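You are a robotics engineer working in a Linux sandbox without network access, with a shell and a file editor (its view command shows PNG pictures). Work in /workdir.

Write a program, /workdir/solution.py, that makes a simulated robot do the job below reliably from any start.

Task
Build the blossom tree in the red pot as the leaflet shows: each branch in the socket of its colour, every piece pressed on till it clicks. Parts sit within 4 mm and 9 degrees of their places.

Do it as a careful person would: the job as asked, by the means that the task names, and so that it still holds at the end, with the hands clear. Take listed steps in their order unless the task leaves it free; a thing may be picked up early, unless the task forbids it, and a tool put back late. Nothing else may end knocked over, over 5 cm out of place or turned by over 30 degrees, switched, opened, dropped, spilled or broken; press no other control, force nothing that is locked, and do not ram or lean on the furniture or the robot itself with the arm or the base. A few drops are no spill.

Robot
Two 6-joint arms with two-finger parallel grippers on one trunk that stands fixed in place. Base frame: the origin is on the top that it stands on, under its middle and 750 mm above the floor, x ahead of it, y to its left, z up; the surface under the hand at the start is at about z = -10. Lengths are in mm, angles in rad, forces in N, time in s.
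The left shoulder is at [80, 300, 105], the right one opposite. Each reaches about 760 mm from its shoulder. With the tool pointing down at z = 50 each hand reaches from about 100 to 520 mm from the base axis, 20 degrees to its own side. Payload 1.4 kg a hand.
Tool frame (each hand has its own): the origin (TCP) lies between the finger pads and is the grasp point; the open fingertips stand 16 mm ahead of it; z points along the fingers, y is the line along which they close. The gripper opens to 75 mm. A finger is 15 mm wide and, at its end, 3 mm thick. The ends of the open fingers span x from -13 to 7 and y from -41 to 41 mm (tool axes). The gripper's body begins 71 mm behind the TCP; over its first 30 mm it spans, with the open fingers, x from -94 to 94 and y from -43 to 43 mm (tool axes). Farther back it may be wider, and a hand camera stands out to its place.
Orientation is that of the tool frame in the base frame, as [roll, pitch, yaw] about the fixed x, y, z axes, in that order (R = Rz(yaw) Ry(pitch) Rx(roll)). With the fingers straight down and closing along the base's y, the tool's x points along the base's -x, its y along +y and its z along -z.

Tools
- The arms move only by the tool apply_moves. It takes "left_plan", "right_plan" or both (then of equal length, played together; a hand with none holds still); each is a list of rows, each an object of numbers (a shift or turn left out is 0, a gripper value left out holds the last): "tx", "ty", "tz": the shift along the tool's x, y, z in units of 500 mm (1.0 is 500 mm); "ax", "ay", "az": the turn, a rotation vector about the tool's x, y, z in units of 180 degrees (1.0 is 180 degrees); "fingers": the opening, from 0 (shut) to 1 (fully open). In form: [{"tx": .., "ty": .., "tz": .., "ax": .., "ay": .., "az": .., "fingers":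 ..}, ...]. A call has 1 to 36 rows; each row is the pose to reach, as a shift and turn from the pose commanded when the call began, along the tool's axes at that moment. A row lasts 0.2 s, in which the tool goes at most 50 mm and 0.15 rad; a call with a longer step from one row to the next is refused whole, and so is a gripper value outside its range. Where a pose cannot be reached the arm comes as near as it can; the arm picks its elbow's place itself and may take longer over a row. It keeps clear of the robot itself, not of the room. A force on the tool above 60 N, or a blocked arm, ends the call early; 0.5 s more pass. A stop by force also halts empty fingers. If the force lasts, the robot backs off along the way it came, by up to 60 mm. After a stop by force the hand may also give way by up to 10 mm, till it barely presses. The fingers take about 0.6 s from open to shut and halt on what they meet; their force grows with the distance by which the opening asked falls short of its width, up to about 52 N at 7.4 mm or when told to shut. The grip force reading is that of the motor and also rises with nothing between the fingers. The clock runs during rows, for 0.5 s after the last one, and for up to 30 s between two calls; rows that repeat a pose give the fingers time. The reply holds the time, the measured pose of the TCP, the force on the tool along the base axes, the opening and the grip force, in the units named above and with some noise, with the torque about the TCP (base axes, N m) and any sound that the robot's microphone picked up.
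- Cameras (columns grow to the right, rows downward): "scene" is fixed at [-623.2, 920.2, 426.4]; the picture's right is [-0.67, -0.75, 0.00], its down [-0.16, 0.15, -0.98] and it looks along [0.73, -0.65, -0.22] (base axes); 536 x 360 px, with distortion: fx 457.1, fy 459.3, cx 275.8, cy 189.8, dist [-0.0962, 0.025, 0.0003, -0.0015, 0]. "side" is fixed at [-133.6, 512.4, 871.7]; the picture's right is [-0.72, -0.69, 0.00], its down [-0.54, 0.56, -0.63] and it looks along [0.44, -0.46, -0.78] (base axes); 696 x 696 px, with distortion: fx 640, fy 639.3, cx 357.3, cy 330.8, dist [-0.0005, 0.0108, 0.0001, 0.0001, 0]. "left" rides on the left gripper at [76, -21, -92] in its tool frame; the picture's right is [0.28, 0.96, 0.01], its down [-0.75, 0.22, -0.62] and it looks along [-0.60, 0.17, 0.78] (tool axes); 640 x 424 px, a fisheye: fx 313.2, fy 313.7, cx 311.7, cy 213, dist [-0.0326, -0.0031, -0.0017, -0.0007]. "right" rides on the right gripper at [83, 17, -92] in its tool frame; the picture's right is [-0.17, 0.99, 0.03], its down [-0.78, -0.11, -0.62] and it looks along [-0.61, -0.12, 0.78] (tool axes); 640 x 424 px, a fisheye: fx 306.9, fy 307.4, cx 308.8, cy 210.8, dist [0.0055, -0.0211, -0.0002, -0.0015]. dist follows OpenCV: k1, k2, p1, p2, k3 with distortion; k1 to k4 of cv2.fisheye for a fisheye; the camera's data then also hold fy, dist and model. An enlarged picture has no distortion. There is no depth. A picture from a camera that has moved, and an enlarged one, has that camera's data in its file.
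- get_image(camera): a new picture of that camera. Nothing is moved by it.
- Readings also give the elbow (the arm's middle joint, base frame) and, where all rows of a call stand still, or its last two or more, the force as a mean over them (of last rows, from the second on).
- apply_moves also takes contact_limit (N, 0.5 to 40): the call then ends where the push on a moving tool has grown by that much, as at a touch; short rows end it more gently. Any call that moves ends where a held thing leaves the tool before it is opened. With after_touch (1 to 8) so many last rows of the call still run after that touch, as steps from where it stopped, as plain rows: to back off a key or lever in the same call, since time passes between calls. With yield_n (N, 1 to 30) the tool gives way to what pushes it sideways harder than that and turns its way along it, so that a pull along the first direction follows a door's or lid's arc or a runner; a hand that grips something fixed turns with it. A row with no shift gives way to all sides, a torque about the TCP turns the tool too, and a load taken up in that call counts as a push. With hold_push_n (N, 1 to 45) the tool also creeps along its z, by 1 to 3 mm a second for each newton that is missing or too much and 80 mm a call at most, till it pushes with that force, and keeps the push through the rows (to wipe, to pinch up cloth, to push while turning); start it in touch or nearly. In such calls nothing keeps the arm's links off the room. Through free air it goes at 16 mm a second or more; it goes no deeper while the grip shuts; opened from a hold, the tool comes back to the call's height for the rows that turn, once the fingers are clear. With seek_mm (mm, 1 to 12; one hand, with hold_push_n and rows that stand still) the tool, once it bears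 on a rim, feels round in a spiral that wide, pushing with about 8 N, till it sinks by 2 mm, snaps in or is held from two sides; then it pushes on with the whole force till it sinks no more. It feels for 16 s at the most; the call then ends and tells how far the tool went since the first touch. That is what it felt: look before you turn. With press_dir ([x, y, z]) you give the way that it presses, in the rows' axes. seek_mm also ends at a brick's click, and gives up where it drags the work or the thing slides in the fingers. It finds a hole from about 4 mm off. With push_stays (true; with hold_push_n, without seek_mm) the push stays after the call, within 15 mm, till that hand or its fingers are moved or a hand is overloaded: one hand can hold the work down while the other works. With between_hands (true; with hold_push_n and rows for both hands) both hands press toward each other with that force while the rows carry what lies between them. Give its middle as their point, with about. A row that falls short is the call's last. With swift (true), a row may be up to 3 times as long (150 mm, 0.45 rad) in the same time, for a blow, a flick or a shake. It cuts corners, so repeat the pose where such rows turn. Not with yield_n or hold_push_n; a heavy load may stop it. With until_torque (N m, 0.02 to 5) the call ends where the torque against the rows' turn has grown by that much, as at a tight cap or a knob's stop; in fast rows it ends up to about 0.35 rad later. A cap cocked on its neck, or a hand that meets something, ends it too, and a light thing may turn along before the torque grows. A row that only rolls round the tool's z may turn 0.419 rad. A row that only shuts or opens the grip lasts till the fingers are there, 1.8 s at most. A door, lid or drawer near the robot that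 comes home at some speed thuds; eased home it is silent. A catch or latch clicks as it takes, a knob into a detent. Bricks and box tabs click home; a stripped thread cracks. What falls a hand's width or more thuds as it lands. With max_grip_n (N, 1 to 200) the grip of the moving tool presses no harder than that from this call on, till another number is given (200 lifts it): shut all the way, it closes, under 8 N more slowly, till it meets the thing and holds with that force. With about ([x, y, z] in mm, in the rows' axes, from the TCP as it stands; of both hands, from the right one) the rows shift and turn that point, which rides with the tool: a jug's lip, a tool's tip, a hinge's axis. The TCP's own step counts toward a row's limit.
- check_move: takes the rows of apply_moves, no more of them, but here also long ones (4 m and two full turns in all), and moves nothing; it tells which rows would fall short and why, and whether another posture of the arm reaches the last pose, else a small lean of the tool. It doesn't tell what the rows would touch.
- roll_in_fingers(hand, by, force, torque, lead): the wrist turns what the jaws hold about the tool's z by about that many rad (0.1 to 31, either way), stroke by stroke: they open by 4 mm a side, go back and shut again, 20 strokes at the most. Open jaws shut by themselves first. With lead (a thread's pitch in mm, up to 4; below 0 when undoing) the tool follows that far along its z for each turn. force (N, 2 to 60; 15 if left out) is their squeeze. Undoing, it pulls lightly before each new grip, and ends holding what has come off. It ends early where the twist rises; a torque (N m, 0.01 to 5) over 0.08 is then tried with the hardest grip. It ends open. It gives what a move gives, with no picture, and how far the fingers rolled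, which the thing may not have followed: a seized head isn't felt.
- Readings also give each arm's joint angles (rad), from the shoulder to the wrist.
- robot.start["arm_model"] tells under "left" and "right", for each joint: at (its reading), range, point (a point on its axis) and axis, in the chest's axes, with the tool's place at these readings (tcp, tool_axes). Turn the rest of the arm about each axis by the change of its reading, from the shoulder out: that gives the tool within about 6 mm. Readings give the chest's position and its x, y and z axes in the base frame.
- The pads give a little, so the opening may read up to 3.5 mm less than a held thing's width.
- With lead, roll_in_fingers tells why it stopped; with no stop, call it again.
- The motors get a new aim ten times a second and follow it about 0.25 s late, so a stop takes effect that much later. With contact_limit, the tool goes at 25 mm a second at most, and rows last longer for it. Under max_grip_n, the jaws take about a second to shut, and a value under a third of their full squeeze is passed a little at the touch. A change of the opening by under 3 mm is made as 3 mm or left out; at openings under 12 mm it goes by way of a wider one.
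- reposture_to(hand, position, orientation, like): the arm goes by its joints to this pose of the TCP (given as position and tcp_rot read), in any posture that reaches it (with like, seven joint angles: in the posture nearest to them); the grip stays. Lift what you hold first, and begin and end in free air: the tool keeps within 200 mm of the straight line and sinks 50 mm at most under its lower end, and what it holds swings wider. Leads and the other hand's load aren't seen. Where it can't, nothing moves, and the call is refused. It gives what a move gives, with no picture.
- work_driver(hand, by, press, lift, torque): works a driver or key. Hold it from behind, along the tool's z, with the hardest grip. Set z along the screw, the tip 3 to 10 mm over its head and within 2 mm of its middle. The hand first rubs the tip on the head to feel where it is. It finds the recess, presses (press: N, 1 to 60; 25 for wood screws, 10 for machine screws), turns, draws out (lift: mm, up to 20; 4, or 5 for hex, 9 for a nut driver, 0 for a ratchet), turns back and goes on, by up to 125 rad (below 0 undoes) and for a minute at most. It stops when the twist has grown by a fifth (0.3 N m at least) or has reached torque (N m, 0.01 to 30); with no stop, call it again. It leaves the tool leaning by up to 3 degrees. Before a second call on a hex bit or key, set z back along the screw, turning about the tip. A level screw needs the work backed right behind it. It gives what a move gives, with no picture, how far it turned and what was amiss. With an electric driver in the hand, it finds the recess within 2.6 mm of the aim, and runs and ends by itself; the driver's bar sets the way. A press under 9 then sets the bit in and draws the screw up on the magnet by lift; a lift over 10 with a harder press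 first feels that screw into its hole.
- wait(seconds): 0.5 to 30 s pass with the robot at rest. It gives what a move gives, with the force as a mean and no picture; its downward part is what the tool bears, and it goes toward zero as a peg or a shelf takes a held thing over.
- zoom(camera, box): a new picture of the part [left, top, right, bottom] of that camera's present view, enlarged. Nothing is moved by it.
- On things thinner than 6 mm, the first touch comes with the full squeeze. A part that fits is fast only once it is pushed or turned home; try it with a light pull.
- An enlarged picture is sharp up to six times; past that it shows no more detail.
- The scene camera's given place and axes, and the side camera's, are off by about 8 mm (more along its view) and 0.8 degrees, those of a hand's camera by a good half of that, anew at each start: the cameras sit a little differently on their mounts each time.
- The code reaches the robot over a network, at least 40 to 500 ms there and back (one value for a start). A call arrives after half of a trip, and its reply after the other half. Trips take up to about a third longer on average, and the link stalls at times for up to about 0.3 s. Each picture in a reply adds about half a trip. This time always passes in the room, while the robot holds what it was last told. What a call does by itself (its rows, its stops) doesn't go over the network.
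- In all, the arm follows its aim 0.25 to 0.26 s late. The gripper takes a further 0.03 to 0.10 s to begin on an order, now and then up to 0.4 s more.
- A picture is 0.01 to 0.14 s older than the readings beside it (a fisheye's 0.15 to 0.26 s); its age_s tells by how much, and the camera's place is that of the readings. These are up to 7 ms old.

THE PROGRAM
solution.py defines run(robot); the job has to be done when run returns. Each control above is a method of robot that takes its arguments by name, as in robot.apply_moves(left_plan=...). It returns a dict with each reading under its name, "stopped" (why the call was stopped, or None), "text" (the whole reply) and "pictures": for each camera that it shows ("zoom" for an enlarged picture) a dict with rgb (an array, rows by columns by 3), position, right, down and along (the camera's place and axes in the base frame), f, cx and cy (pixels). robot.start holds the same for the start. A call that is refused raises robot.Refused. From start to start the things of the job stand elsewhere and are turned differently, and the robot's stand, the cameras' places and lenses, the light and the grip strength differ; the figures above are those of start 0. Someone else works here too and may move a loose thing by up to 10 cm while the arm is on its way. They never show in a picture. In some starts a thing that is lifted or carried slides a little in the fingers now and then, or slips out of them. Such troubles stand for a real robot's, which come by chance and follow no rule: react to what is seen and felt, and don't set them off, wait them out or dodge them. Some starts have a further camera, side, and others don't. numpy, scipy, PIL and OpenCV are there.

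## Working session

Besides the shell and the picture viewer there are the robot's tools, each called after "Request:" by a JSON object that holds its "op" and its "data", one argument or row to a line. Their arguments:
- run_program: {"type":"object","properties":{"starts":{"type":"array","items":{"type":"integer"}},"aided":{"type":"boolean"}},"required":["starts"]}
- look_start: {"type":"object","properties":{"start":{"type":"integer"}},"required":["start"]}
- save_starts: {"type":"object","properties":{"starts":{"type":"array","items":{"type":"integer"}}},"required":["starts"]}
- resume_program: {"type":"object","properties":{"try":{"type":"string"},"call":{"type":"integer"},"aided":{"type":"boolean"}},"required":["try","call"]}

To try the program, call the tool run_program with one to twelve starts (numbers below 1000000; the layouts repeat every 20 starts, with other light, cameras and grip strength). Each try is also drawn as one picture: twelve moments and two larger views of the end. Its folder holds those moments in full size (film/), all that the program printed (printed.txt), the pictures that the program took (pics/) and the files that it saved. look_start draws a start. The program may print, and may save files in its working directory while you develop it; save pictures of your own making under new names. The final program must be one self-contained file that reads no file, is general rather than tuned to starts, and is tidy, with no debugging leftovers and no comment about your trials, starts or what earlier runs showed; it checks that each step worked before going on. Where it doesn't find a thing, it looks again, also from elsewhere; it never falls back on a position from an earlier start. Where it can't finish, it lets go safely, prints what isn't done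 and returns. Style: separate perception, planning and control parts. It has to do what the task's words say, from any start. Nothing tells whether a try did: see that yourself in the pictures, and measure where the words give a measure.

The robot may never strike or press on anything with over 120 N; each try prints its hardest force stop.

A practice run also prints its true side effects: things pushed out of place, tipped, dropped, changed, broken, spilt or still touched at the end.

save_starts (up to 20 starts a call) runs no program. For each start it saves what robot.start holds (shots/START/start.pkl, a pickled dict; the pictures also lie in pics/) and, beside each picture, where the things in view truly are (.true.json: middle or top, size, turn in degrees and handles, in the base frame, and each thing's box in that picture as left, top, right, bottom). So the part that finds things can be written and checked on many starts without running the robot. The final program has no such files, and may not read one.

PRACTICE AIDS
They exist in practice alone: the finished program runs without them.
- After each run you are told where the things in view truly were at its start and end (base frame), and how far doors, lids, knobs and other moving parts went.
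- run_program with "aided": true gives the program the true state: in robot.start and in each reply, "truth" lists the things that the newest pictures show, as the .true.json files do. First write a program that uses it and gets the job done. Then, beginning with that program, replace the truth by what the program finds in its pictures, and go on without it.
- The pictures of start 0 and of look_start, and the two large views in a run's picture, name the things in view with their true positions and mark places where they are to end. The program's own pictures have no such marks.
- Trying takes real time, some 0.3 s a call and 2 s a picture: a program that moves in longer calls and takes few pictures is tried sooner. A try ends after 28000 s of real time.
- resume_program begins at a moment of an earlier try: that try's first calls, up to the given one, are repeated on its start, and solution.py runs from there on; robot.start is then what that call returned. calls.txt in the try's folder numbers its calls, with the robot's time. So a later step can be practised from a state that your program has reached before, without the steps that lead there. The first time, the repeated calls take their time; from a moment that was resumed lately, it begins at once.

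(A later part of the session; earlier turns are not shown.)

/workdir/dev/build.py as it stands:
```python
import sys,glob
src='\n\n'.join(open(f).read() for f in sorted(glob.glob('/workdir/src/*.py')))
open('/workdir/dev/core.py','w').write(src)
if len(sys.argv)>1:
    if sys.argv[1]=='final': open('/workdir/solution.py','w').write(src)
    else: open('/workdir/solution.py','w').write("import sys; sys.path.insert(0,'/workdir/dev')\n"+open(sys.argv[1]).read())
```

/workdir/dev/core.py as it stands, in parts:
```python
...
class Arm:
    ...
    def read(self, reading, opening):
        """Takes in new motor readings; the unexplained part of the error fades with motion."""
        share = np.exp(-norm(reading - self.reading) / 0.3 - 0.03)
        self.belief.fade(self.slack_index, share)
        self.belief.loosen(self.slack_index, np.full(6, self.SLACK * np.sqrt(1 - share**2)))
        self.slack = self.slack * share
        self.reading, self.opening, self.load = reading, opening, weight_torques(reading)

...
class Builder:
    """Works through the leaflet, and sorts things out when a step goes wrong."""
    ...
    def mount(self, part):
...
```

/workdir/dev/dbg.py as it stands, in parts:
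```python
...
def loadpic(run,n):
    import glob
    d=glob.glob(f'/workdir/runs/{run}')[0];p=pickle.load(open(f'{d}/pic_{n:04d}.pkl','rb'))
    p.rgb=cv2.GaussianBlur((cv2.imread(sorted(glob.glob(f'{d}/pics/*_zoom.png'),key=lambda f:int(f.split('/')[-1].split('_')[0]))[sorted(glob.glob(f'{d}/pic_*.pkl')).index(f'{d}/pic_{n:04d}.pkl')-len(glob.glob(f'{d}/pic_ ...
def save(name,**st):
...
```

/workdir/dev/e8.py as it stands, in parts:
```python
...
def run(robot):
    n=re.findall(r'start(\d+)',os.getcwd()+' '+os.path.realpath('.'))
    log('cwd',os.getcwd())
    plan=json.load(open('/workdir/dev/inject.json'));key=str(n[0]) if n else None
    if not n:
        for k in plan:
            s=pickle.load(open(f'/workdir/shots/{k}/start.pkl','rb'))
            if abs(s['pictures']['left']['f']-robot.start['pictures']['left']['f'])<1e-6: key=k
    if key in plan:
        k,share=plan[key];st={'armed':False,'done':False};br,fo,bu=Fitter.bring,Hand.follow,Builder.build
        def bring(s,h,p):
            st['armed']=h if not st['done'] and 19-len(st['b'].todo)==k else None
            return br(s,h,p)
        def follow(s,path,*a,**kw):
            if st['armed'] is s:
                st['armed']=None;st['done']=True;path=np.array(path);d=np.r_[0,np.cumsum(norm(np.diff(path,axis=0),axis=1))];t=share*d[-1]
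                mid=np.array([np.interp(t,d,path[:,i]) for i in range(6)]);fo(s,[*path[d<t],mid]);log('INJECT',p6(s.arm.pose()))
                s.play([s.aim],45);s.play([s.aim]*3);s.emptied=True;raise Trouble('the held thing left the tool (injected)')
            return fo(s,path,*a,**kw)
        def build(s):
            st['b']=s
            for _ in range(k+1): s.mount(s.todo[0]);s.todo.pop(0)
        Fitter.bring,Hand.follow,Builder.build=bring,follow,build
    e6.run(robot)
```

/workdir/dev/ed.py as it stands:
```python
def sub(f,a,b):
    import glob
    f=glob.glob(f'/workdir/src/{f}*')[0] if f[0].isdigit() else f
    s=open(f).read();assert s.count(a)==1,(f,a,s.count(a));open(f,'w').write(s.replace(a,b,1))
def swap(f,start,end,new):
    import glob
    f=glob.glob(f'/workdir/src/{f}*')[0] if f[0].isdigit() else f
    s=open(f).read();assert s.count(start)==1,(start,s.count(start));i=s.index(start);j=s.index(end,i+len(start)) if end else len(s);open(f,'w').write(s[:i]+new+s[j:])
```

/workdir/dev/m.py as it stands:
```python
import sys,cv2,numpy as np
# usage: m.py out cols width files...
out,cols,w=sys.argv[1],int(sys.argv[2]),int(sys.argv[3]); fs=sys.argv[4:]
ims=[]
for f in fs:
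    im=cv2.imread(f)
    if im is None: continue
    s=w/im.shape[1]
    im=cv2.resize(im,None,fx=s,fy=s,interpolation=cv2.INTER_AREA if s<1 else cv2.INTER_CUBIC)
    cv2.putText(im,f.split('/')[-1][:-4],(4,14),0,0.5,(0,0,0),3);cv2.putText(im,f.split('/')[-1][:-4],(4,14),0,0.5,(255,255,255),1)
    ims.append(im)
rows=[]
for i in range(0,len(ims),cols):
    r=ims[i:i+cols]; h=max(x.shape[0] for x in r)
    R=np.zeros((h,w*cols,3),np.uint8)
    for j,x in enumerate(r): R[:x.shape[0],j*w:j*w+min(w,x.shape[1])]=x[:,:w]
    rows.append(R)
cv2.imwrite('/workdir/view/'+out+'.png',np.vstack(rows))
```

Request:
{"op": "run_program", "data": {
  "starts": [552,573,614,635,656,677,718,739,760,781,802,823]
}}

```text
start 552: the program ran to its end; ended at 2580 s after 1001 calls; force stops 0; side effects: none; picture: runs/062_start552/film.png
truly, at the start (base frame, mm): tree trunk middle [385.0, 192.0, 74.0], turned -81.0 degrees; red banded branch middle [211.0, 447.0, 31.0], turned -53.0 degrees; blue banded branch middle [324.0, 332.0, 31.0], turned 74.0 degrees; white banded branch middle [302.0, 469.0, 31.0], turned -129.0 degrees; green banded branch middle [231.0, 324.0, 30.0], turned 147.0 degrees; yellow blossom middle [433.0, -140.0, 11.0], turned -94.0 degrees; yellow blossom middle [389.0, -192.0, 11.0], turned -84.0 degrees; yellow blossom middle [321.0, -203.0, 11.0], turned -76.0 degrees; yellow blossom middle [419.0, -75.0, 11.0], turned -93.0 degrees; green leaf sprig middle [382.0, -236.0, 11.0], turned -86.0 degrees; yellow blossom middle [310.0, -155.0, 11.0], turned -81.0 degrees; yellow blossom middle [325.0, -317.0, 11.0], turned -84.0 degrees; green leaf sprig middle [319.0, -266.0, 11.0], turned -68.0 degrees; yellow blossom middle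 [375.0, -143.0, 11.0], turned -82.0 degrees; yellow blossom middle [433.0, -260.0, 11.0], turned -88.0 degrees; green leaf sprig middle [401.0, -301.0, 11.0], turned -76.0 degrees
truly, at the end (base frame, mm): tree trunk middle [260.0, 145.0, 95.0], turned -96.0 degrees; red banded branch middle [211.0, 79.0, 93.0], turned -97.0 degrees; blue banded branch middle [229.0, 218.0, 103.0], turned -96.0 degrees; white banded branch middle [304.0, 92.0, 118.0], turned -97.0 degrees; green banded branch middle [311.0, 187.0, 128.0], turned -96.0 degrees; yellow blossom middle [250.0, 170.0, 176.0], turned 1.0 degrees; yellow blossom middle [324.0, 109.0, 155.0], turned -87.0 degrees; yellow blossom middle [182.0, 35.0, 123.0], turned 12.0 degrees; yellow blossom middle [295.0, 209.0, 165.0], turned -107.0 degrees; green leaf sprig middle [329.0, 166.0, 153.0], turned -32.0 degrees; yellow blossom middle [203.0, 209.0, 139.0], turned 11.0 degrees; yellow blossom middle [233.0, 63.0, 129.0], turned -12.0 degrees; green leaf sprig middle [187.0, 93.0, 117.0], turned 13.0 degrees; yellow blossom middle [345.0, 214.0, 159.0], turned -30.0 degrees; yellow blossom middle [335.0, 57.0, 149.0], turned -12.0 degrees; green leaf sprig middle [285.0, 72.0, 143.0], turned -16.0 degrees

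start 573: the program ran to its end; ended at 2239 s after 921 calls; force stops 0; side effects: none; picture: runs/062_start573/film.png
truly, at the start (base frame, mm): tree trunk middle [383.0, 175.0, 73.0], turned -85.0 degrees; red banded branch middle [234.0, 447.0, 32.0], turned -57.0 degrees; blue banded branch middle [332.0, 322.0, 32.0], turned 70.0 degrees; white banded branch middle [321.0, 461.0, 32.0], turned -133.0 degrees; green banded branch middle [244.0, 322.0, 32.0], turned 143.0 degrees; yellow blossom middle [286.0, -121.0, 14.0], turned -89.0 degrees; yellow blossom middle [294.0, -218.0, 14.0], turned -82.0 degrees; yellow blossom middle [397.0, -163.0, 14.0], turned -89.0 degrees; yellow blossom middle [360.0, -311.0, 14.0], turned -98.0 degrees; green leaf sprig middle [350.0, -267.0, 14.0], turned -82.0 degrees; yellow blossom middle [283.0, -167.0, 14.0], turned -85.0 degrees; yellow blossom middle [337.0, -179.0, 14.0], turned -80.0 degrees; green leaf sprig middle [398.0, -275.0, 14.0], turned -85.0 degrees; yellow blossom middle [347.0, -221.0, 14.0], turned -83.0 degrees; yellow blossom middle [328.0, -101.0, 14.0], turned -73.0 degrees; green leaf sprig middle [397.0, -224.0, 14.0], turned -73.0 degrees
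truly, at the end (base frame, mm): tree trunk middle [278.0, 104.0, 93.0], turned -84.0 degrees; red banded branch middle [245.0, 34.0, 91.0], turned -86.0 degrees; blue banded branch middle [236.0, 166.0, 100.0], turned -84.0 degrees; white banded branch middle [330.0, 63.0, 115.0], turned -85.0 degrees; green banded branch middle [318.0, 153.0, 125.0], turned -84.0 degrees; yellow blossom middle [299.0, 170.0, 159.0], turned -96.0 degrees; yellow blossom middle [225.0, -12.0, 120.0], turned -2.0 degrees; yellow blossom middle [273.0, 80.0, 159.0], turned 12.0 degrees; yellow blossom middle [214.0, 153.0, 135.0], turned 8.0 degrees; green leaf sprig middle [338.0, 136.0, 148.0], turned 151.0 degrees; yellow blossom middle [211.0, 206.0, 129.0], turned -52.0 degrees; yellow blossom middle [365.0, 37.0, 144.0], turned 1.0 degrees; green leaf sprig middle [258.0, 180.0, 124.0], turned 7.0 degrees; yellow blossom middle [345.0, 83.0, 150.0], turned -105.0 degrees; yellow blossom middle [345.0, 184.0, 153.0], turned -39.0 degrees; green leaf sprig middle [315.0, 41.0, 139.0], turned -3.0 degrees
sprig on the blue branch (right): the sprig is not where it was

start 614: the program ran to its end; ended at 2197 s after 914 calls; force stops 0; side effects: none; picture: runs/062_start614/film.png
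truly, at the start (base frame, mm): tree trunk middle [397.0, 119.0, 78.0], turned -93.0 degrees; red banded branch middle [282.0, 406.0, 35.0], turned -65.0 degrees; blue banded branch middle [368.0, 269.0, 35.0], turned 62.0 degrees; white banded branch middle [376.0, 408.0, 35.0], turned -141.0 degrees; green banded branch middle [275.0, 281.0, 35.0], turned 135.0 degrees; yellow blossom middle [311.0, -262.0, 16.0], turned -77.0 degrees; yellow blossom middle [228.0, -323.0, 16.0], turned -79.0 degrees; yellow blossom middle [305.0, -215.0, 16.0], turned -95.0 degrees; yellow blossom middle [295.0, -387.0, 16.0], turned -103.0 degrees; green leaf sprig middle [256.0, -214.0, 16.0], turned -90.0 degrees; yellow blossom middle [366.0, -268.0, 16.0], turned -96.0 degrees; yellow blossom middle [245.0, -380.0, 16.0], turned -101.0 degrees; green leaf sprig middle [364.0, -196.0, 16.0], turned -90.0 degrees; yellow blossom middle [355.0, -149.0, 16.0], turned -79.0 degrees; yellow blossom middle [251.0, -273.0, 16.0], turned -98.0 degrees; green leaf sprig middle [339.0, -339.0, 16.0], turned -88.0 degrees
truly, at the end (base frame, mm): tree trunk middle [260.0, 97.0, 99.0], turned -95.0 degrees; red banded branch middle [212.0, 29.0, 97.0], turned -96.0 degrees; blue banded branch middle [228.0, 169.0, 107.0], turned -95.0 degrees; white banded branch middle [306.0, 44.0, 123.0], turned -96.0 degrees; green banded branch middle [311.0, 140.0, 133.0], turned -95.0 degrees; yellow blossom middle [338.0, 10.0, 154.0], turned -14.0 degrees; yellow blossom middle [234.0, 14.0, 134.0], turned 63.0 degrees; yellow blossom middle [295.0, 161.0, 170.0], turned -2.0 degrees; yellow blossom middle [210.0, 215.0, 138.0], turned -62.0 degrees; green leaf sprig middle [188.0, 43.0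, 122.0], turned -13.0 degrees; yellow blossom middle [250.0, 72.0, 169.0], turned 2.0 degrees; yellow blossom middle [183.0, -15.0, 128.0], turned -88.0 degrees; green leaf sprig middle [329.0, 119.0, 158.0], turned -32.0 degrees; yellow blossom middle [250.0, 121.0, 181.0], turned 2.0 degrees; yellow blossom middle [203.0, 160.0, 144.0], turned -107.0 degrees; green leaf sprig middle [253.0, 180.0, 132.0], turned -47.0 degrees

start 635: the program ran to its end; ended at 1566 s after 689 calls; force stops 0; side effects: none; picture: runs/062_start635/film.png
truly, at the start (base frame, mm): tree trunk middle [379.0, 181.0, 81.0], turned -82.0 degrees; red banded branch middle [211.0, 441.0, 39.0], turned -54.0 degrees; blue banded branch middle [320.0, 323.0, 39.0], turned 73.0 degrees; white banded branch middle [300.0, 461.0, 39.0], turned -130.0 degrees; green banded branch middle [229.0, 317.0, 38.0], turned 146.0 degrees; yellow blossom middle [419.0, -145.0, 20.0], turned -84.0 degrees; yellow blossom middle [410.0, -100.0, 20.0], turned -90.0 degrees; yellow blossom middle [420.0, -195.0, 20.0], turned -79.0 degrees; yellow blossom middle [367.0, -152.0, 20.0], turned -78.0 degrees; green leaf sprig middle [316.0, -318.0, 20.0], turned -97.0 degrees; yellow blossom middle [299.0, -156.0, 20.0], turned -84.0 degrees; yellow blossom middle [348.0, -205.0, 20.0], turned -66.0 degrees; green leaf sprig middle [374.0, -306.0, 20.0], turned -66.0 degrees; yellow blossom middle [301.0, -230.0, 20.0], turned -86.0 degrees; yellow blossom middle [431.0, -258.0, 20.0], turned -86.0 degrees; green leaf sprig middle [324.0, -272.0, 20.0], turned -78.0 degrees
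truly, at the end (base frame, mm): tree trunk middle [257.0, 175.0, 101.0], turned -98.0 degrees; red banded branch middle [206.0, 113.0, 99.0], turned -100.0 degrees; blue banded branch middle [230.0, 247.0, 109.0], turned -98.0 degrees; white banded branch middle [298.0, 121.0, 124.0], turned -99.0 degrees; green banded branch middle [309.0, 214.0, 134.0], turned -98.0 degrees; yellow blossom middle [344.0, 238.0, 164.0], turned -33.0 degrees; yellow blossom middle [295.0, 236.0, 170.0], turned -78.0 degrees; yellow blossom middle [249.0, 199.0, 181.0], turned -79.0 degrees; yellow blossom middle [327.0, 86.0, 154.0], turned -17.0 degrees; green leaf sprig middle [184.0, 127.0, 123.0], turned 44.0 degrees; yellow blossom middle [216.0, 293.0, 139.0], turned -53.0 degrees; yellow blossom middle [319.0, 137.0, 160.0], turned -18.0 degrees; green leaf sprig middle [326.0, 192.0, 158.0], turned -7.0 degrees; yellow blossom middle [227.0, 96.0, 135.0], turned -16.0 degrees; yellow blossom middle [245.0, 152.0, 170.0], turned -2.0 degrees; green leaf sprig middle [279.0, 102.0, 148.0], turned -18.0 degrees

start 656: the program ran to its end; ended at 2475 s after 958 calls; force stops 0; side effects: none; picture: runs/062_start656/film.png
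truly, at the start (base frame, mm): tree trunk middle [383.0, 197.0, 80.0], turned -80.0 degrees; red banded branch middle [208.0, 452.0, 38.0], turned -52.0 degrees; blue banded branch middle [319.0, 337.0, 38.0], turned 75.0 degrees; white banded branch middle [295.0, 475.0, 38.0], turned -128.0 degrees; green banded branch middle [230.0, 329.0, 38.0], turned 148.0 degrees; yellow blossom middle [326.0, -189.0, 20.0], turned -69.0 degrees; yellow blossom middle [340.0, -264.0, 20.0], turned -85.0 degrees; yellow blossom middle [429.0, -142.0, 20.0], turned -67.0 degrees; yellow blossom middle [408.0, -293.0, 20.0], turned -98.0 degrees; green leaf sprig middle [432.0, -194.0, 20.0], turned -84.0 degrees; yellow blossom middle [306.0, -100.0, 20.0], turned -80.0 degrees; yellow blossom middle [379.0, -186.0, 20.0], turned -73.0 degrees; green leaf sprig middle [332.0, -310.0, 20.0], turned -85.0 degrees; yellow blossom middle [399.0, -79.0, 20.0], turned -69.0 degrees; yellow blossom middle [448.0, -242.0, 20.0], turned -89.0 degrees; green leaf sprig middle [364.0, -129.0, 20.0], turned -76.0 degrees
truly, at the end (base frame, mm): tree trunk middle [271.0, 161.0, 100.0], turned -84.0 degrees; red banded branch middle [237.0, 89.0, 98.0], turned -86.0 degrees; blue banded branch middle [227.0, 223.0, 108.0], turned -84.0 degrees; white banded branch middle [323.0, 119.0, 123.0], turned -86.0 degrees; green banded branch middle [311.0, 210.0, 132.0], turned -84.0 degrees; yellow blossom middle [218.0, 42.0, 128.0], turned -79.0 degrees; yellow blossom middle [261.0, 78.0, 133.0], turned -2.0 degrees; yellow blossom middle [257.0, 182.0, 179.0], turned 10.0 degrees; yellow blossom middle [339.0, 139.0, 158.0], turned -2.0 degrees; green leaf sprig middle [332.0, 194.0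, 156.0], turned -20.0 degrees; yellow blossom middle [202.0, 264.0, 137.0], turned -52.0 degrees; yellow blossom middle [359.0, 92.0, 152.0], turned -5.0 degrees; green leaf sprig middle [212.0, 97.0, 122.0], turned -77.0 degrees; yellow blossom middle [338.0, 242.0, 162.0], turned -98.0 degrees; yellow blossom middle [265.0, 136.0, 167.0], turned 13.0 degrees; green leaf sprig middle [308.0, 96.0, 147.0], turned -4.0 degrees

start 677: the program ran to its end; ended at 1708 s after 683 calls; force stops 0; side effects: none; picture: runs/062_start677/film.png
truly, at the start (base frame, mm): tree trunk middle [368.0, 191.0, 76.0], turned -82.0 degrees; red banded branch middle [200.0, 450.0, 34.0], turned -54.0 degrees; blue banded branch middle [309.0, 332.0, 34.0], turned 73.0 degrees; white banded branch middle [289.0, 470.0, 34.0], turned -130.0 degrees; green banded branch middle [218.0, 326.0, 34.0], turned 147.0 degrees; yellow blossom middle [417.0, -184.0, 15.0], turned -66.0 degrees; yellow blossom middle [351.0, -201.0, 15.0], turned -82.0 degrees; yellow blossom middle [348.0, -156.0, 15.0], turned -95.0 degrees; yellow blossom middle [393.0, -124.0, 15.0], turned -94.0 degrees; green leaf sprig middle [283.0, -88.0, 15.0], turned -76.0 degrees; yellow blossom middle [291.0, -219.0, 15.0], turned -92.0 degrees; yellow blossom middle [301.0, -316.0, 15.0], turned -85.0 degrees; green leaf sprig middle [370.0, -252.0, 15.0], turned -89.0 degrees; yellow blossom middle [384.0, -76.0, 15.0], turned -80.0 degrees; yellow blossom middle [416.0, -258.0, 15.0], turned -86.0 degrees; green leaf sprig middle [299.0, -156.0, 15.0], turned -92.0 degrees
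truly, at the end (base frame, mm): tree trunk middle [369.0, 191.0, 76.0], turned -80.0 degrees; red banded branch middle [200.0, 450.0, 34.0], turned -54.0 degrees; blue banded branch middle [309.0, 332.0, 34.0], turned 73.0 degrees; white banded branch middle [289.0, 470.0, 34.0], turned -130.0 degrees; green banded branch middle [218.0, 326.0, 34.0], turned 147.0 degrees; yellow blossom middle [417.0, -184.0, 15.0], turned -66.0 degrees; yellow blossom middle [351.0, -201.0, 15.0], turned -82.0 degrees; yellow blossom middle [348.0, -156.0, 15.0], turned -95.0 degrees; yellow blossom middle [393.0, -124.0, 15.0], turned -94.0 degrees; green leaf sprig middle [283.0, -88.0, 15.0], turned -76.0 degrees; yellow blossom middle [291.0, -219.0, 15.0], turned -92.0 degrees; yellow blossom middle [301.0, -316.0, 15.0], turned -85.0 degrees; green leaf sprig middle [370.0, -252.0, 15.0], turned -89.0 degrees; yellow blossom middle [384.0, -76.0, 15.0], turned -80.0 degrees; yellow blossom middle [416.0, -258.0, 15.0], turned -86.0 degrees; green leaf sprig middle [299.0, -156.0, 15.0], turned -92.0 degrees
trunk: stopped in row 4 (left hand): the held thing left the tool; the commanded pose is now the measured one
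trunk: there is no way to set the trunk down anew
trunk: stopped in row 6 (left hand): the held thing left the tool; the commanded pose is now the measured one
trunk: the trunk does not go on
trunk: the trunk does not go on
trunk: the trunk does not go on
trunk: the trunk does not go on
trunk: the trunk does not go on
trunk: the trunk does not go on
trunk: the trunk could not be fitted
trunk: the trunk cannot be placed as it is held
trunk: the trunk does not go on
trunk: the trunk does not go on
trunk: the trunk does not go on
trunk: the trunk does not go on
trunk: the trunk does not go on
trunk: the trunk did not stay as it was put
trunk: there is too little room to grip the trunk
trunk: there is too little room to grip the trunk
trunk: the trunk could not be fitted
trunk: stopped in row 15 (right hand): the arm was blocked; the commanded pose is now the measured one
Stopped: the trunk could not be fitted.
Not done: trunk, blue branch, red branch, green branch, white branch, sprig on the red branch (right), blossom on the red branch (left), blossom on the red branch (tip), sprig on the blue branch (right), blossom on the blue branch (left), blossom on the blue branch (tip), sprig on the white branch (right), blossom on the white branch (left), blossom on the white branch (tip), sprig on the green branch (right), blossom on the green branch (left), blossom on the green branch (tip), blossom on the trunk (right), blossom on the trunk (left)

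start 718: the program ran to its end; ended at 2296 s after 914 calls; force stops 0; side effects: none; picture: runs/062_start718/film.png
truly, at the start (base frame, mm): tree trunk middle [376.0, 220.0, 75.0], turned -77.0 degrees; red banded branch middle [189.0, 467.0, 34.0], turned -49.0 degrees; blue banded branch middle [305.0, 357.0, 34.0], turned 78.0 degrees; white banded branch middle [274.0, 493.0, 33.0], turned -125.0 degrees; green banded branch middle [216.0, 345.0, 33.0], turned 151.0 degrees; yellow blossom middle [315.0, -70.0, 15.0], turned -72.0 degrees; yellow blossom middle [382.0, -161.0, 15.0], turned -75.0 degrees; yellow blossom middle [382.0, -114.0, 15.0], turned -90.0 degrees; yellow blossom middle [405.0, -267.0, 15.0], turned -67.0 degrees; green leaf sprig middle [362.0, -276.0, 15.0], turned -68.0 degrees; yellow blossom middle [335.0, -112.0, 15.0], turned -93.0 degrees; yellow blossom middle [428.0, -150.0, 15.0], turned -66.0 degrees; green leaf sprig middle [335.0, -240.0, 15.0], turned -64.0 degrees; yellow blossom middle [345.0, -188.0, 15.0], turned -81.0 degrees; yellow blossom middle [453.0, -235.0, 15.0], turned -81.0 degrees; green leaf sprig middle [430.0, -48.0, 15.0], turned -65.0 degrees
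truly, at the end (base frame, mm): tree trunk middle [269.0, 153.0, 95.0], turned -92.0 degrees; red banded branch middle [227.0, 87.0, 93.0], turned -93.0 degrees; blue banded branch middle [235.0, 221.0, 102.0], turned -92.0 degrees; white banded branch middle [315.0, 105.0, 118.0], turned -93.0 degrees; green banded branch middle [316.0, 197.0, 127.0], turned -92.0 degrees; yellow blossom middle [216.0, 264.0, 132.0], turned -62.0 degrees; yellow blossom middle [333.0, 122.0, 152.0], turned -86.0 degrees; yellow blossom middle [347.0, 224.0, 156.0], turned -72.0 degrees; yellow blossom middle [202.0, 43.0, 122.0], turned 19.0 degrees; green leaf sprig middle [297.0, 85.0, 141.0], turned -12.0 degrees; yellow blossom middle [347.0, 73.0, 147.0], turned -8.0 degrees; yellow blossom middle [258.0, 176.0, 173.0], turned 3.0 degrees; green leaf sprig middle [203.0, 98.0, 116.0], turned -86.0 degrees; yellow blossom middle [249.0, 73.0, 128.0], turned -9.0 degrees; yellow blossom middle [260.0, 129.0, 162.0], turned 4.0 degrees; green leaf sprig middle [259.0, 232.0, 126.0], turned -63.0 degrees
sprig on the green branch (right): the sprig is not where it was

start 739: the program ran to its end; ended at 2259 s after 950 calls; force stops 0; side effects: none; picture: runs/062_start739/film.png
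truly, at the start (base frame, mm): tree trunk middle [418.0, 78.0, 72.0], turned -101.0 degrees; red banded branch middle [349.0, 380.0, 32.0], turned -73.0 degrees; blue banded branch middle [409.0, 233.0, 32.0], turned 54.0 degrees; white banded branch middle [436.0, 369.0, 31.0], turned -149.0 degrees; green banded branch middle [324.0, 257.0, 31.0], turned 127.0 degrees; yellow blossom middle [248.0, -174.0, 14.0], turned -102.0 degrees; yellow blossom middle [199.0, -331.0, 14.0], turned -114.0 degrees; yellow blossom middle [336.0, -292.0, 14.0], turned -101.0 degrees; yellow blossom middle [240.0, -396.0, 14.0], turned -108.0 degrees; green leaf sprig middle [272.0, -295.0, 14.0], turned -104.0 degrees; yellow blossom middle [290.0, -193.0, 14.0], turned -111.0 degrees; yellow blossom middle [188.0, -374.0, 14.0], turned -110.0 degrees; green leaf sprig middle [288.0, -245.0, 14.0], turned -109.0 degrees; yellow blossom middle [337.0, -202.0, 14.0], turned -114.0 degrees; yellow blossom middle [331.0, -245.0, 14.0], turned -101.0 degrees; green leaf sprig middle [237.0, -224.0, 14.0], turned -115.0 degrees
truly, at the end (base frame, mm): tree trunk middle [303.0, 36.0, 92.0], turned -93.0 degrees; red banded branch middle [260.0, -29.0, 90.0], turned -94.0 degrees; blue banded branch middle [271.0, 103.0, 99.0], turned -93.0 degrees; white banded branch middle [347.0, -12.0, 114.0], turned -94.0 degrees; green banded branch middle [349.0, 78.0, 123.0], turned -93.0 degrees; yellow blossom middle [334.0, 98.0, 158.0], turned -29.0 degrees; yellow blossom middle [235.0, -71.0, 119.0], turned 20.0 degrees; yellow blossom middle [378.0, -44.0, 143.0], turned -114.0 degrees; yellow blossom middle [252.0, 145.0, 128.0], turned 45.0 degrees; green leaf sprig middle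 [237.0, -17.0, 113.0], turned -87.0 degrees; yellow blossom middle [294.0, 13.0, 158.0], turned -100.0 degrees; yellow blossom middle [282.0, -42.0, 124.0], turned 20.0 degrees; green leaf sprig middle [330.0, -32.0, 137.0], turned -84.0 degrees; yellow blossom middle [293.0, 58.0, 169.0], turned -72.0 degrees; yellow blossom middle [380.0, 105.0, 152.0], turned -134.0 degrees; green leaf sprig middle [294.0, 114.0, 122.0], turned -75.0 degrees

start 760: the program ran to its end; ended at 1983 s after 798 calls; force stops 0; side effects: none; picture: runs/062_start760/film.png
truly, at the start (base frame, mm): tree trunk middle [414.0, 143.0, 73.0], turned -88.0 degrees; red banded branch middle [276.0, 419.0, 30.0], turned -60.0 degrees; blue banded branch middle [373.0, 289.0, 30.0], turned 67.0 degrees; white banded branch middle [369.0, 429.0, 30.0], turned -136.0 degrees; green banded branch middle [280.0, 294.0, 30.0], turned 140.0 degrees; yellow blossom middle [305.0, -120.0, 11.0], turned -82.0 degrees; yellow blossom middle [405.0, -253.0, 11.0], turned -94.0 degrees; yellow blossom middle [298.0, -240.0, 11.0], turned -99.0 degrees; yellow blossom middle [371.0, -357.0, 11.0], turned -71.0 degrees; green leaf sprig middle [280.0, -304.0, 11.0], turned -97.0 degrees; yellow blossom middle [414.0, -118.0, 11.0], turned -102.0 degrees; yellow blossom middle [305.0, -185.0, 11.0], turned -88.0 degrees; green leaf sprig middle [330.0, -307.0, 11.0], turned -79.0 degrees; yellow blossom middle [342.0, -247.0, 11.0], turned -94.0 degrees; yellow blossom middle [426.0, -294.0, 11.0], turned -78.0 degrees; green leaf sprig middle [352.0, -183.0, 11.0], turned -91.0 degrees
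truly, at the end (base frame, mm): tree trunk middle [287.0, 131.0, 94.0], turned -81.0 degrees; red banded branch middle [258.0, 54.0, 92.0], turned -82.0 degrees; blue banded branch middle [238.0, 193.0, 102.0], turned -81.0 degrees; white banded branch middle [344.0, 91.0, 118.0], turned -82.0 degrees; green banded branch middle [326.0, 185.0, 128.0], turned -81.0 degrees; yellow blossom middle [383.0, 66.0, 149.0], turned 3.0 degrees; yellow blossom middle [210.0, 233.0, 133.0], turned -2.0 degrees; yellow blossom middle [283.0, 45.0, 129.0], turned 2.0 degrees; yellow blossom middle [241.0, 4.0, 123.0], turned 0.0 degrees; green leaf sprig middle [231.0, 61.0, 117.0], turned -73.0 degrees; yellow blossom middle [283.0, 105.0, 164.0], turned -58.0 degrees; yellow blossom middle [217.0, 178.0, 139.0], turned 26.0 degrees; green leaf sprig middle [330.0, 67.0, 143.0], turned -30.0 degrees; yellow blossom middle [271.0, 152.0, 176.0], turned -49.0 degrees; yellow blossom middle [359.0, 113.0, 154.0], turned 0.0 degrees; green leaf sprig middle [348.0, 169.0, 152.0], turned -17.0 degrees
blue branch: stopped in row 6 (left hand): the held thing left the tool; the commanded pose is now the measured one
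blossom on the blue branch (left): the blossom is not where it was
blossom on the trunk (left): no blossom can be gripped

start 781: the program ran to its end; ended at 2168 s after 878 calls; force stops 0; side effects: none; picture: runs/062_start781/film.png
truly, at the start (base frame, mm): tree trunk middle [419.0, 71.0, 82.0], turned -96.0 degrees; red banded branch middle [317.0, 362.0, 39.0], turned -68.0 degrees; blue banded branch middle [397.0, 221.0, 39.0], turned 59.0 degrees; white banded branch middle [411.0, 360.0, 39.0], turned -144.0 degrees; green banded branch middle [304.0, 238.0, 39.0], turned 132.0 degrees; yellow blossom middle [358.0, -258.0, 20.0], turned -97.0 degrees; yellow blossom middle [234.0, -361.0, 20.0], turned -104.0 degrees; yellow blossom middle [234.0, -314.0, 20.0], turned -82.0 degrees; yellow blossom middle [302.0, -423.0, 20.0], turned -78.0 degrees; green leaf sprig middle [345.0, -387.0, 20.0], turned -104.0 degrees; yellow blossom middle [300.0, -309.0, 20.0], turned -108.0 degrees; yellow blossom middle [250.0, -420.0, 20.0], turned -96.0 degrees; green leaf sprig middle [262.0, -236.0, 20.0], turned -106.0 degrees; yellow blossom middle [383.0, -212.0, 20.0], turned -82.0 degrees; yellow blossom middle [357.0, -321.0, 20.0], turned -111.0 degrees; green leaf sprig middle [309.0, -259.0, 20.0], turned -101.0 degrees
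truly, at the end (base frame, mm): tree trunk middle [294.0, 54.0, 103.0], turned -97.0 degrees; red banded branch middle [243.0, -11.0, 102.0], turned -98.0 degrees; blue banded branch middle [265.0, 128.0, 111.0], turned -97.0 degrees; white banded branch middle [337.0, -1.0, 127.0], turned -98.0 degrees; green banded branch middle [346.0, 95.0, 137.0], turned -97.0 degrees; yellow blossom middle [282.0, 31.0, 174.0], turned 29.0 degrees; yellow blossom middle [264.0, -27.0, 138.0], turned 15.0 degrees; yellow blossom middle [212.0, -54.0, 132.0], turned 16.0 degrees; yellow blossom middle [368.0, -36.0, 158.0], turned -16.0 degrees; green leaf sprig middle [317.0, -20.0, 152.0], turned -88.0 degrees; yellow blossom middle [358.0, 16.0, 164.0], turned -88.0 degrees; yellow blossom middle [239.0, 120.0, 148.0], turned -36.0 degrees; green leaf sprig middle [219.0, 4.0, 126.0], turned -90.0 degrees; yellow blossom middle [284.0, 79.0, 186.0], turned -76.0 degrees; yellow blossom middle [331.0, 118.0, 174.0], turned -3.0 degrees; green leaf sprig middle [291.0, 138.0, 136.0], turned -8.0 degrees

start 802: the program ran to its end; ended at 2089 s after 893 calls; force stops 0; side effects: none; picture: runs/062_start802/film.png
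truly, at the start (base frame, mm): tree trunk middle [390.0, 158.0, 73.0], turned -84.0 degrees; red banded branch middle [236.0, 427.0, 33.0], turned -56.0 degrees; blue banded branch middle [335.0, 304.0, 33.0], turned 71.0 degrees; white banded branch middle [322.0, 442.0, 33.0], turned -132.0 degrees; green banded branch middle [248.0, 302.0, 33.0], turned 144.0 degrees; yellow blossom middle [360.0, -236.0, 15.0], turned -92.0 degrees; yellow blossom middle [293.0, -287.0, 15.0], turned -82.0 degrees; yellow blossom middle [352.0, -168.0, 15.0], turned -71.0 degrees; yellow blossom middle [414.0, -216.0, 15.0], turned -100.0 degrees; green leaf sprig middle [378.0, -325.0, 15.0], turned -85.0 degrees; yellow blossom middle [302.0, -179.0, 15.0], turned -83.0 degrees; yellow blossom middle [304.0, -232.0, 15.0], turned -77.0 degrees; green leaf sprig middle [288.0, -129.0, 15.0], turned -77.0 degrees; yellow blossom middle [413.0, -169.0, 15.0], turned -91.0 degrees; yellow blossom middle [414.0, -296.0, 15.0], turned -73.0 degrees; green leaf sprig middle [300.0, -352.0, 15.0], turned -74.0 degrees
truly, at the end (base frame, mm): tree trunk middle [284.0, 147.0, 93.0], turned -83.0 degrees; red banded branch middle [253.0, 76.0, 91.0], turned -84.0 degrees; blue banded branch middle [241.0, 207.0, 100.0], turned -83.0 degrees; white banded branch middle [336.0, 107.0, 115.0], turned -84.0 degrees; green banded branch middle [322.0, 197.0, 124.0], turned -83.0 degrees; yellow blossom middle [351.0, 127.0, 149.0], turned 0.0 degrees; yellow blossom middle [277.0, 67.0, 125.0], turned -1.0 degrees; yellow blossom middle [303.0, 213.0, 159.0], turned 24.0 degrees; yellow blossom middle [279.0, 123.0, 159.0], turned -16.0 degrees; green leaf sprig middle [262.0, 222.0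, 123.0], turned -7.0 degrees; yellow blossom middle [215.0, 246.0, 129.0], turned 10.0 degrees; yellow blossom middle [236.0, 30.0, 120.0], turned -3.0 degrees; green leaf sprig middle [322.0, 85.0, 138.0], turned -108.0 degrees; yellow blossom middle [270.0, 167.0, 170.0], turned 14.0 degrees; yellow blossom middle [372.0, 82.0, 144.0], turned -33.0 degrees; green leaf sprig middle [229.0, 84.0, 114.0], turned -3.0 degrees

start 823: the program ran to its end; ended at 2364 s after 960 calls; force stops 0; side effects: none; picture: runs/062_start823/film.png
truly, at the start (base frame, mm): tree trunk middle [403.0, 156.0, 78.0], turned -85.0 degrees; red banded branch middle [253.0, 427.0, 37.0], turned -57.0 degrees; blue banded branch middle [352.0, 302.0, 37.0], turned 70.0 degrees; white banded branch middle [341.0, 441.0, 37.0], turned -133.0 degrees; green banded branch middle [263.0, 302.0, 37.0], turned 143.0 degrees; yellow blossom middle [299.0, -133.0, 19.0], turned -85.0 degrees; yellow blossom middle [424.0, -170.0, 19.0], turned -76.0 degrees; yellow blossom middle [363.0, -187.0, 19.0], turned -93.0 degrees; yellow blossom middle [373.0, -352.0, 19.0], turned -76.0 degrees; green leaf sprig middle [344.0, -122.0, 19.0], turned -95.0 degrees; yellow blossom middle [313.0, -177.0, 19.0], turned -94.0 degrees; yellow blossom middle [362.0, -242.0, 19.0], turned -96.0 degrees; green leaf sprig middle [303.0, -338.0, 19.0], turned -92.0 degrees; yellow blossom middle [393.0, -134.0, 19.0], turned -74.0 degrees; yellow blossom middle [416.0, -303.0, 19.0], turned -101.0 degrees; green leaf sprig middle [313.0, -233.0, 19.0], turned -81.0 degrees
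truly, at the end (base frame, mm): tree trunk middle [291.0, 125.0, 98.0], turned -93.0 degrees; red banded branch middle [247.0, 60.0, 96.0], turned -94.0 degrees; blue banded branch middle [257.0, 193.0, 106.0], turned -92.0 degrees; white banded branch middle [336.0, 77.0, 121.0], turned -94.0 degrees; green banded branch middle [337.0, 169.0, 130.0], turned -92.0 degrees; yellow blossom middle [354.0, 94.0, 156.0], turned -10.0 degrees; yellow blossom middle [280.0, 148.0, 176.0], turned 2.0 degrees; yellow blossom middle [321.0, 188.0, 165.0], turned -12.0 degrees; yellow blossom middle [269.0, 46.0, 131.0], turned -13.0 degrees; green leaf sprig middle [281.0, 205.0, 129.0], turned -106.0 degrees; yellow blossom middle [234.0, 183.0, 141.0], turned -61.0 degrees; yellow blossom middle [238.0, 236.0, 135.0], turned 0.0 degrees; green leaf sprig middle [224.0, 72.0, 120.0], turned -85.0 degrees; yellow blossom middle [368.0, 196.0, 160.0], turned -17.0 degrees; yellow blossom middle [368.0, 45.0, 150.0], turned -84.0 degrees; green leaf sprig middle [355.0, 150.0, 154.0], turned -104.0 degrees
```

```bash
cd /workdir/dev; cp ../solution.py sol_062.py; for d in ../runs/062_*; do echo -n "$(basename $d | cut -c10-):$(grep -c 'Not done' $d/printed.txt) "; done; echo; ls ../runs/062_start677/film | tr '\n' ' '; rm -f ../view/a.png; python3 m.py a 1 1400 ../runs/062_start677/film.png
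```

```text
552:0 573:0 614:0 635:0 656:0 677:1 718:0 739:0 760:0 781:0 802:0 823:0 
00_0s.png 01_45s.png 02_115s.png 03_174s.png 04_256s.png 05_392s.png 06_563s.png 07_779s.png 08_1068s.png 09_1252s.png 10_1470s.png 11_1708s.png 
```

View /workdir/view/a.png

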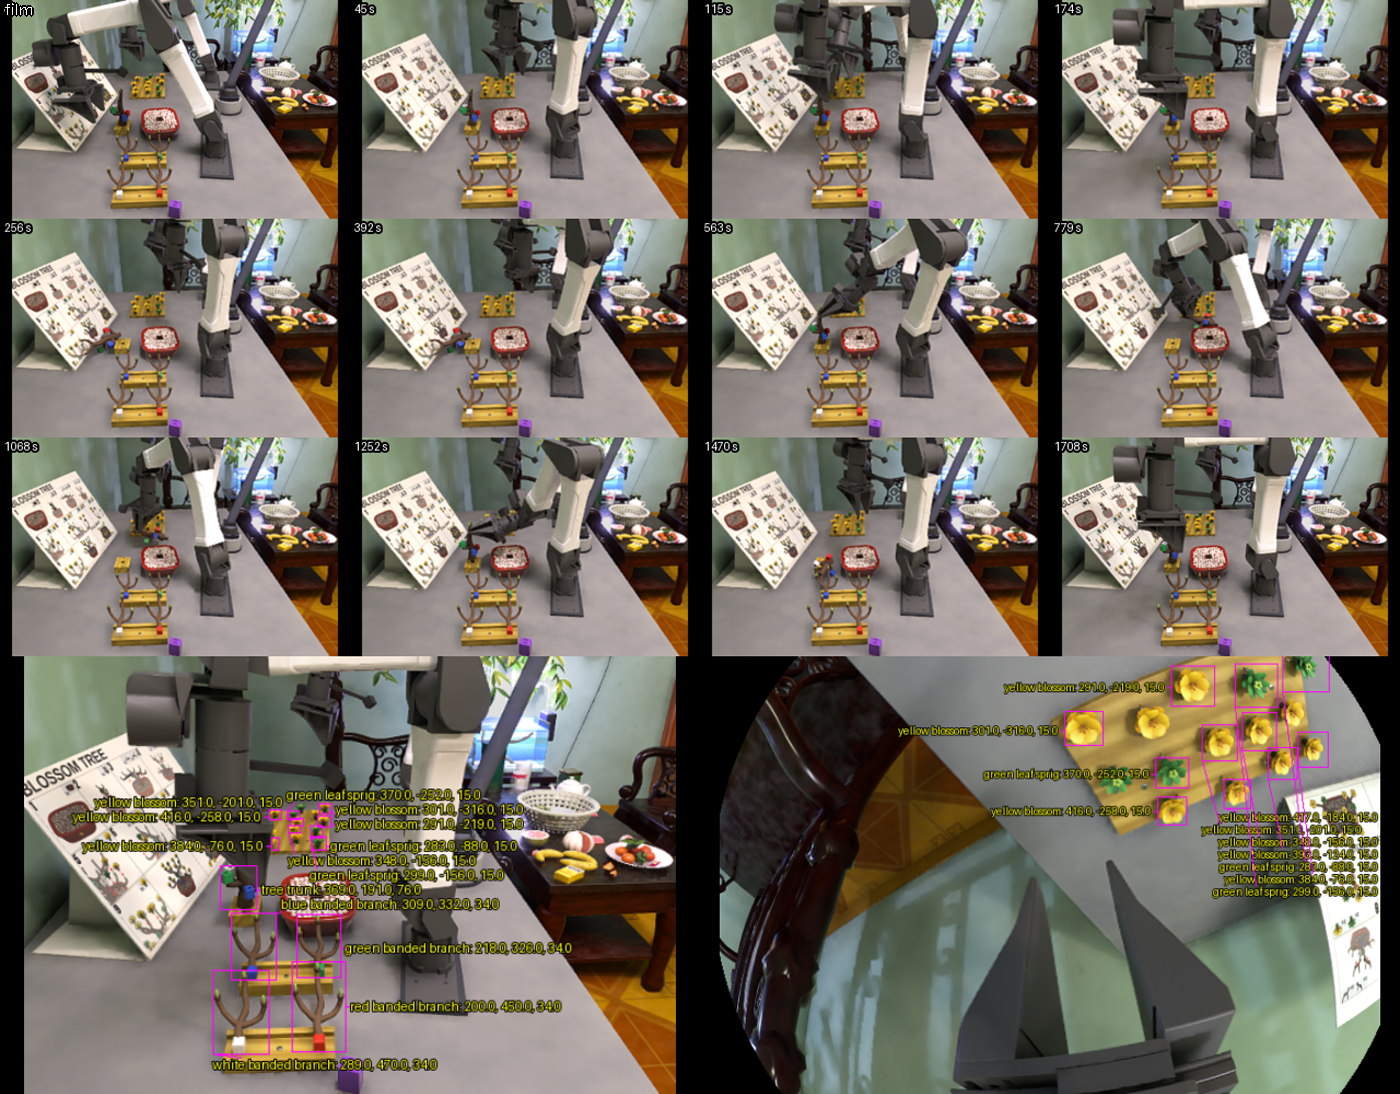

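```bash
cd /workdir/dev; cat > ends.py <<'E'
import cv2,glob,sys,numpy as np
ims=[]
for d in sorted(glob.glob(f'/workdir/runs/{sys.argv[1]}_*')):
    if 'Not done' in open(d+'/printed.txt').read(): continue
    f=sorted(glob.glob(d+'/pics/*_zoom.png'),key=lambda f:int(f.split('/')[-1].split('_')[0]))[-1]
    g=cv2.imread(sorted(glob.glob(d+'/film/*.png'))[-1]);h,w=g.shape[:2]
    im=cv2.resize(g[:,max(0,(w-h*5//4)//2):(w+h*5//4)//2],(450,360));cv2.putText(im,d.split('start')[1],(4,20),0,.7,(255,255,0),2);ims.append(im)
ims+=[ims[0]*0]*(-len(ims)%4)
cv2.imwrite('/workdir/view/a.png',np.vstack([np.hstack(ims[i:i+4]) for i in range(0,len(ims),4)]))
E
rm -f ../view/a.png; python3 ends.py 062; tail -22 ../runs/062_start677/calls.txt | tr '\n' ';'
```

```text
662 1658.0 s apply_moves;663 1658.1 s zoom;664 1659.6 s apply_moves;665 1660.8 s apply_moves;666 1661.8 s apply_moves;667 1662.7 s apply_moves;668 1669.3 s apply_moves;669 1671.1 s apply_moves;670 1677.7 s apply_moves;671 1679.1 s apply_moves;672 1679.2 s zoom;673 1680.7 s apply_moves;674 1681.8 s apply_moves;675 1683.0 s apply_moves;676 1684.0 s apply_moves;677 1690.6 s apply_moves;678 1692.4 s apply_moves;679 1699.0 s apply_moves;680 1700.1 s apply_moves;681 1701.0 s apply_moves;682 1703.0 s apply_moves;683 1708.1 s apply_moves;
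```

View /workdir/view/a.png

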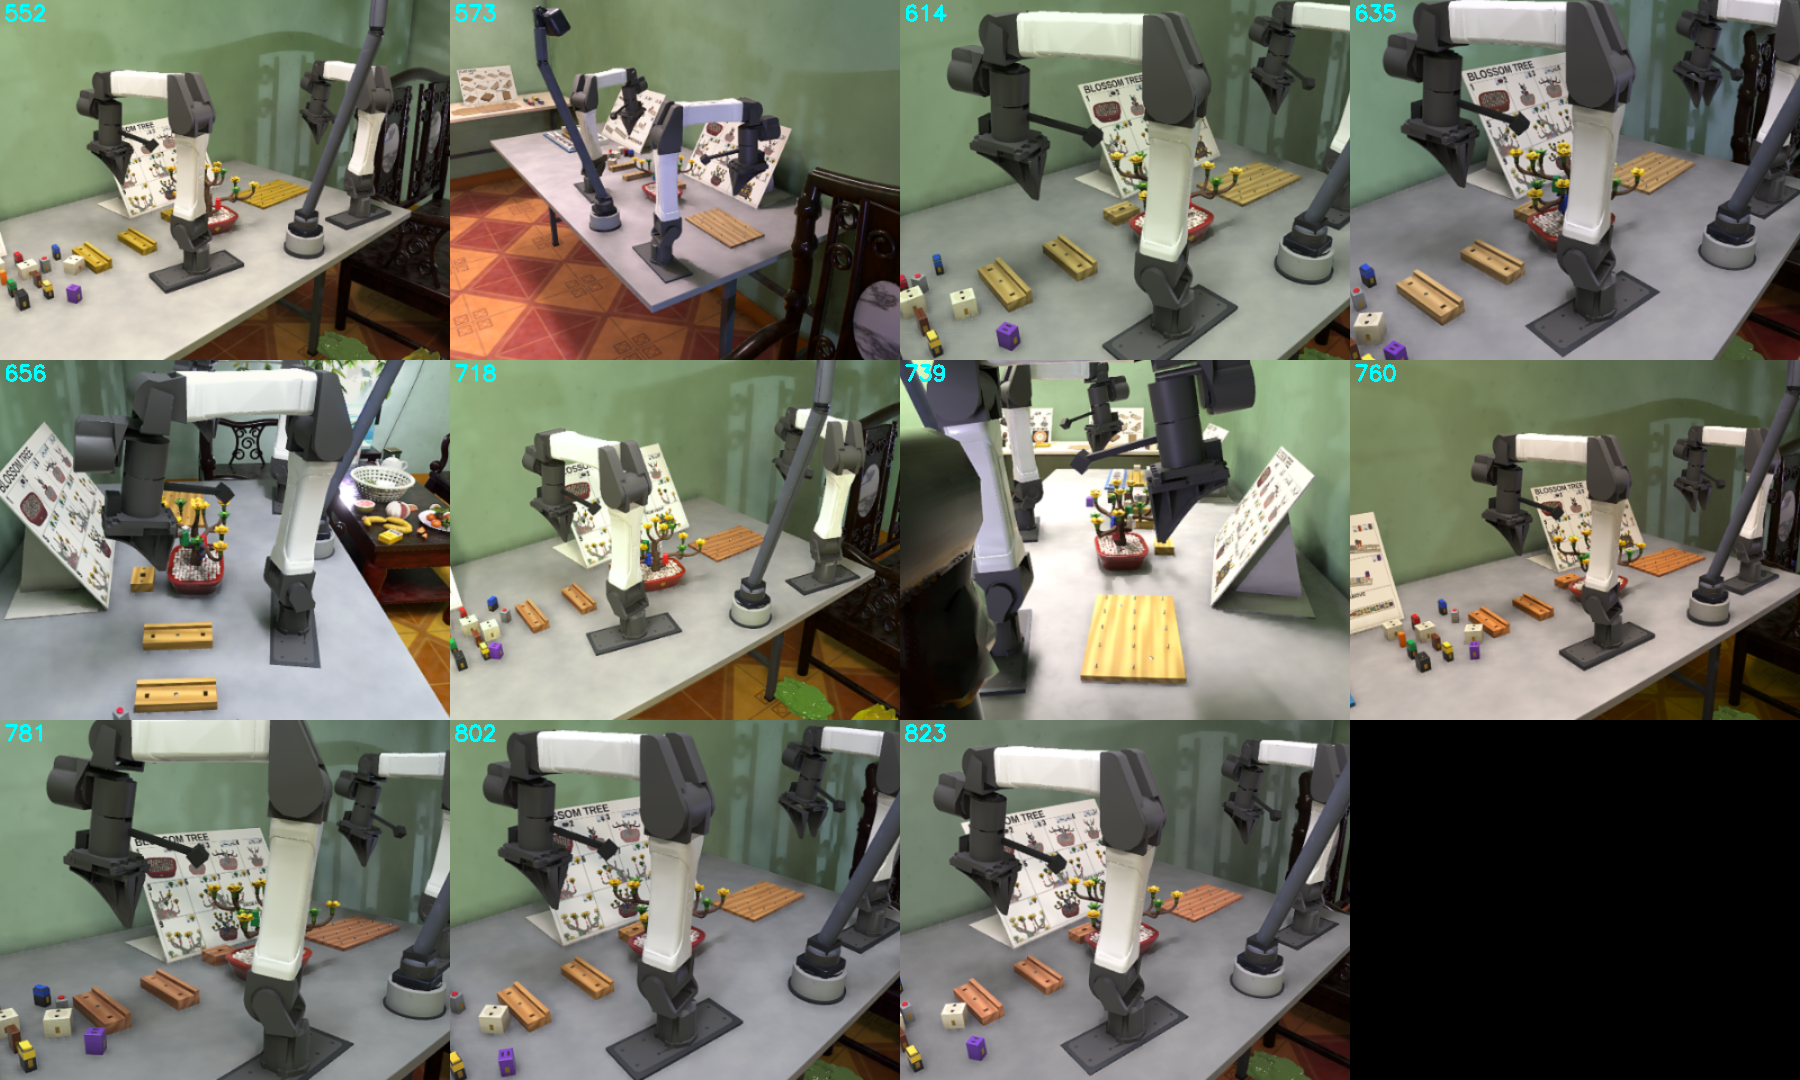

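```bash
cd /workdir/dev; cat inject.json; echo '{"1":[0,0.15],"4":[0,0.4],"8":[0,0.25],"13":[0,0.7],"15":[0,0.1],"10":[0,0.55],"19":[0,0.3]}' > inject.json
python3 - <<'E'
from ed import *
sub('e8.py','    e6.run(robot)','''    else:
        def build(s): s.mount(s.todo[0]);s.todo.pop(0)
        Builder.build=build
    e6.run(robot)''')
E
python3 build.py e8.py; cat lg.sh
```

```text
{"1":[1,0.02],"2":[2,0.5],"3":[0,0.02],"4":[0,0.5],"5":[5,0.5],"6":[3,0.999],"7":[5,0.999],"8":[1,0.3],"9":[6,0.15]}
#!/bin/bash
sed 's/ tcp[^]]*]//; s/ s=.*//; s/  */ /g; s/\[ /[/g; s/ branch//g; s/^\[\([0-9]*\) [^]]*\]/\1/; s/:0\./:/g' /workdir/runs/$1/log.txt | cut -c1-${2:-130}
```

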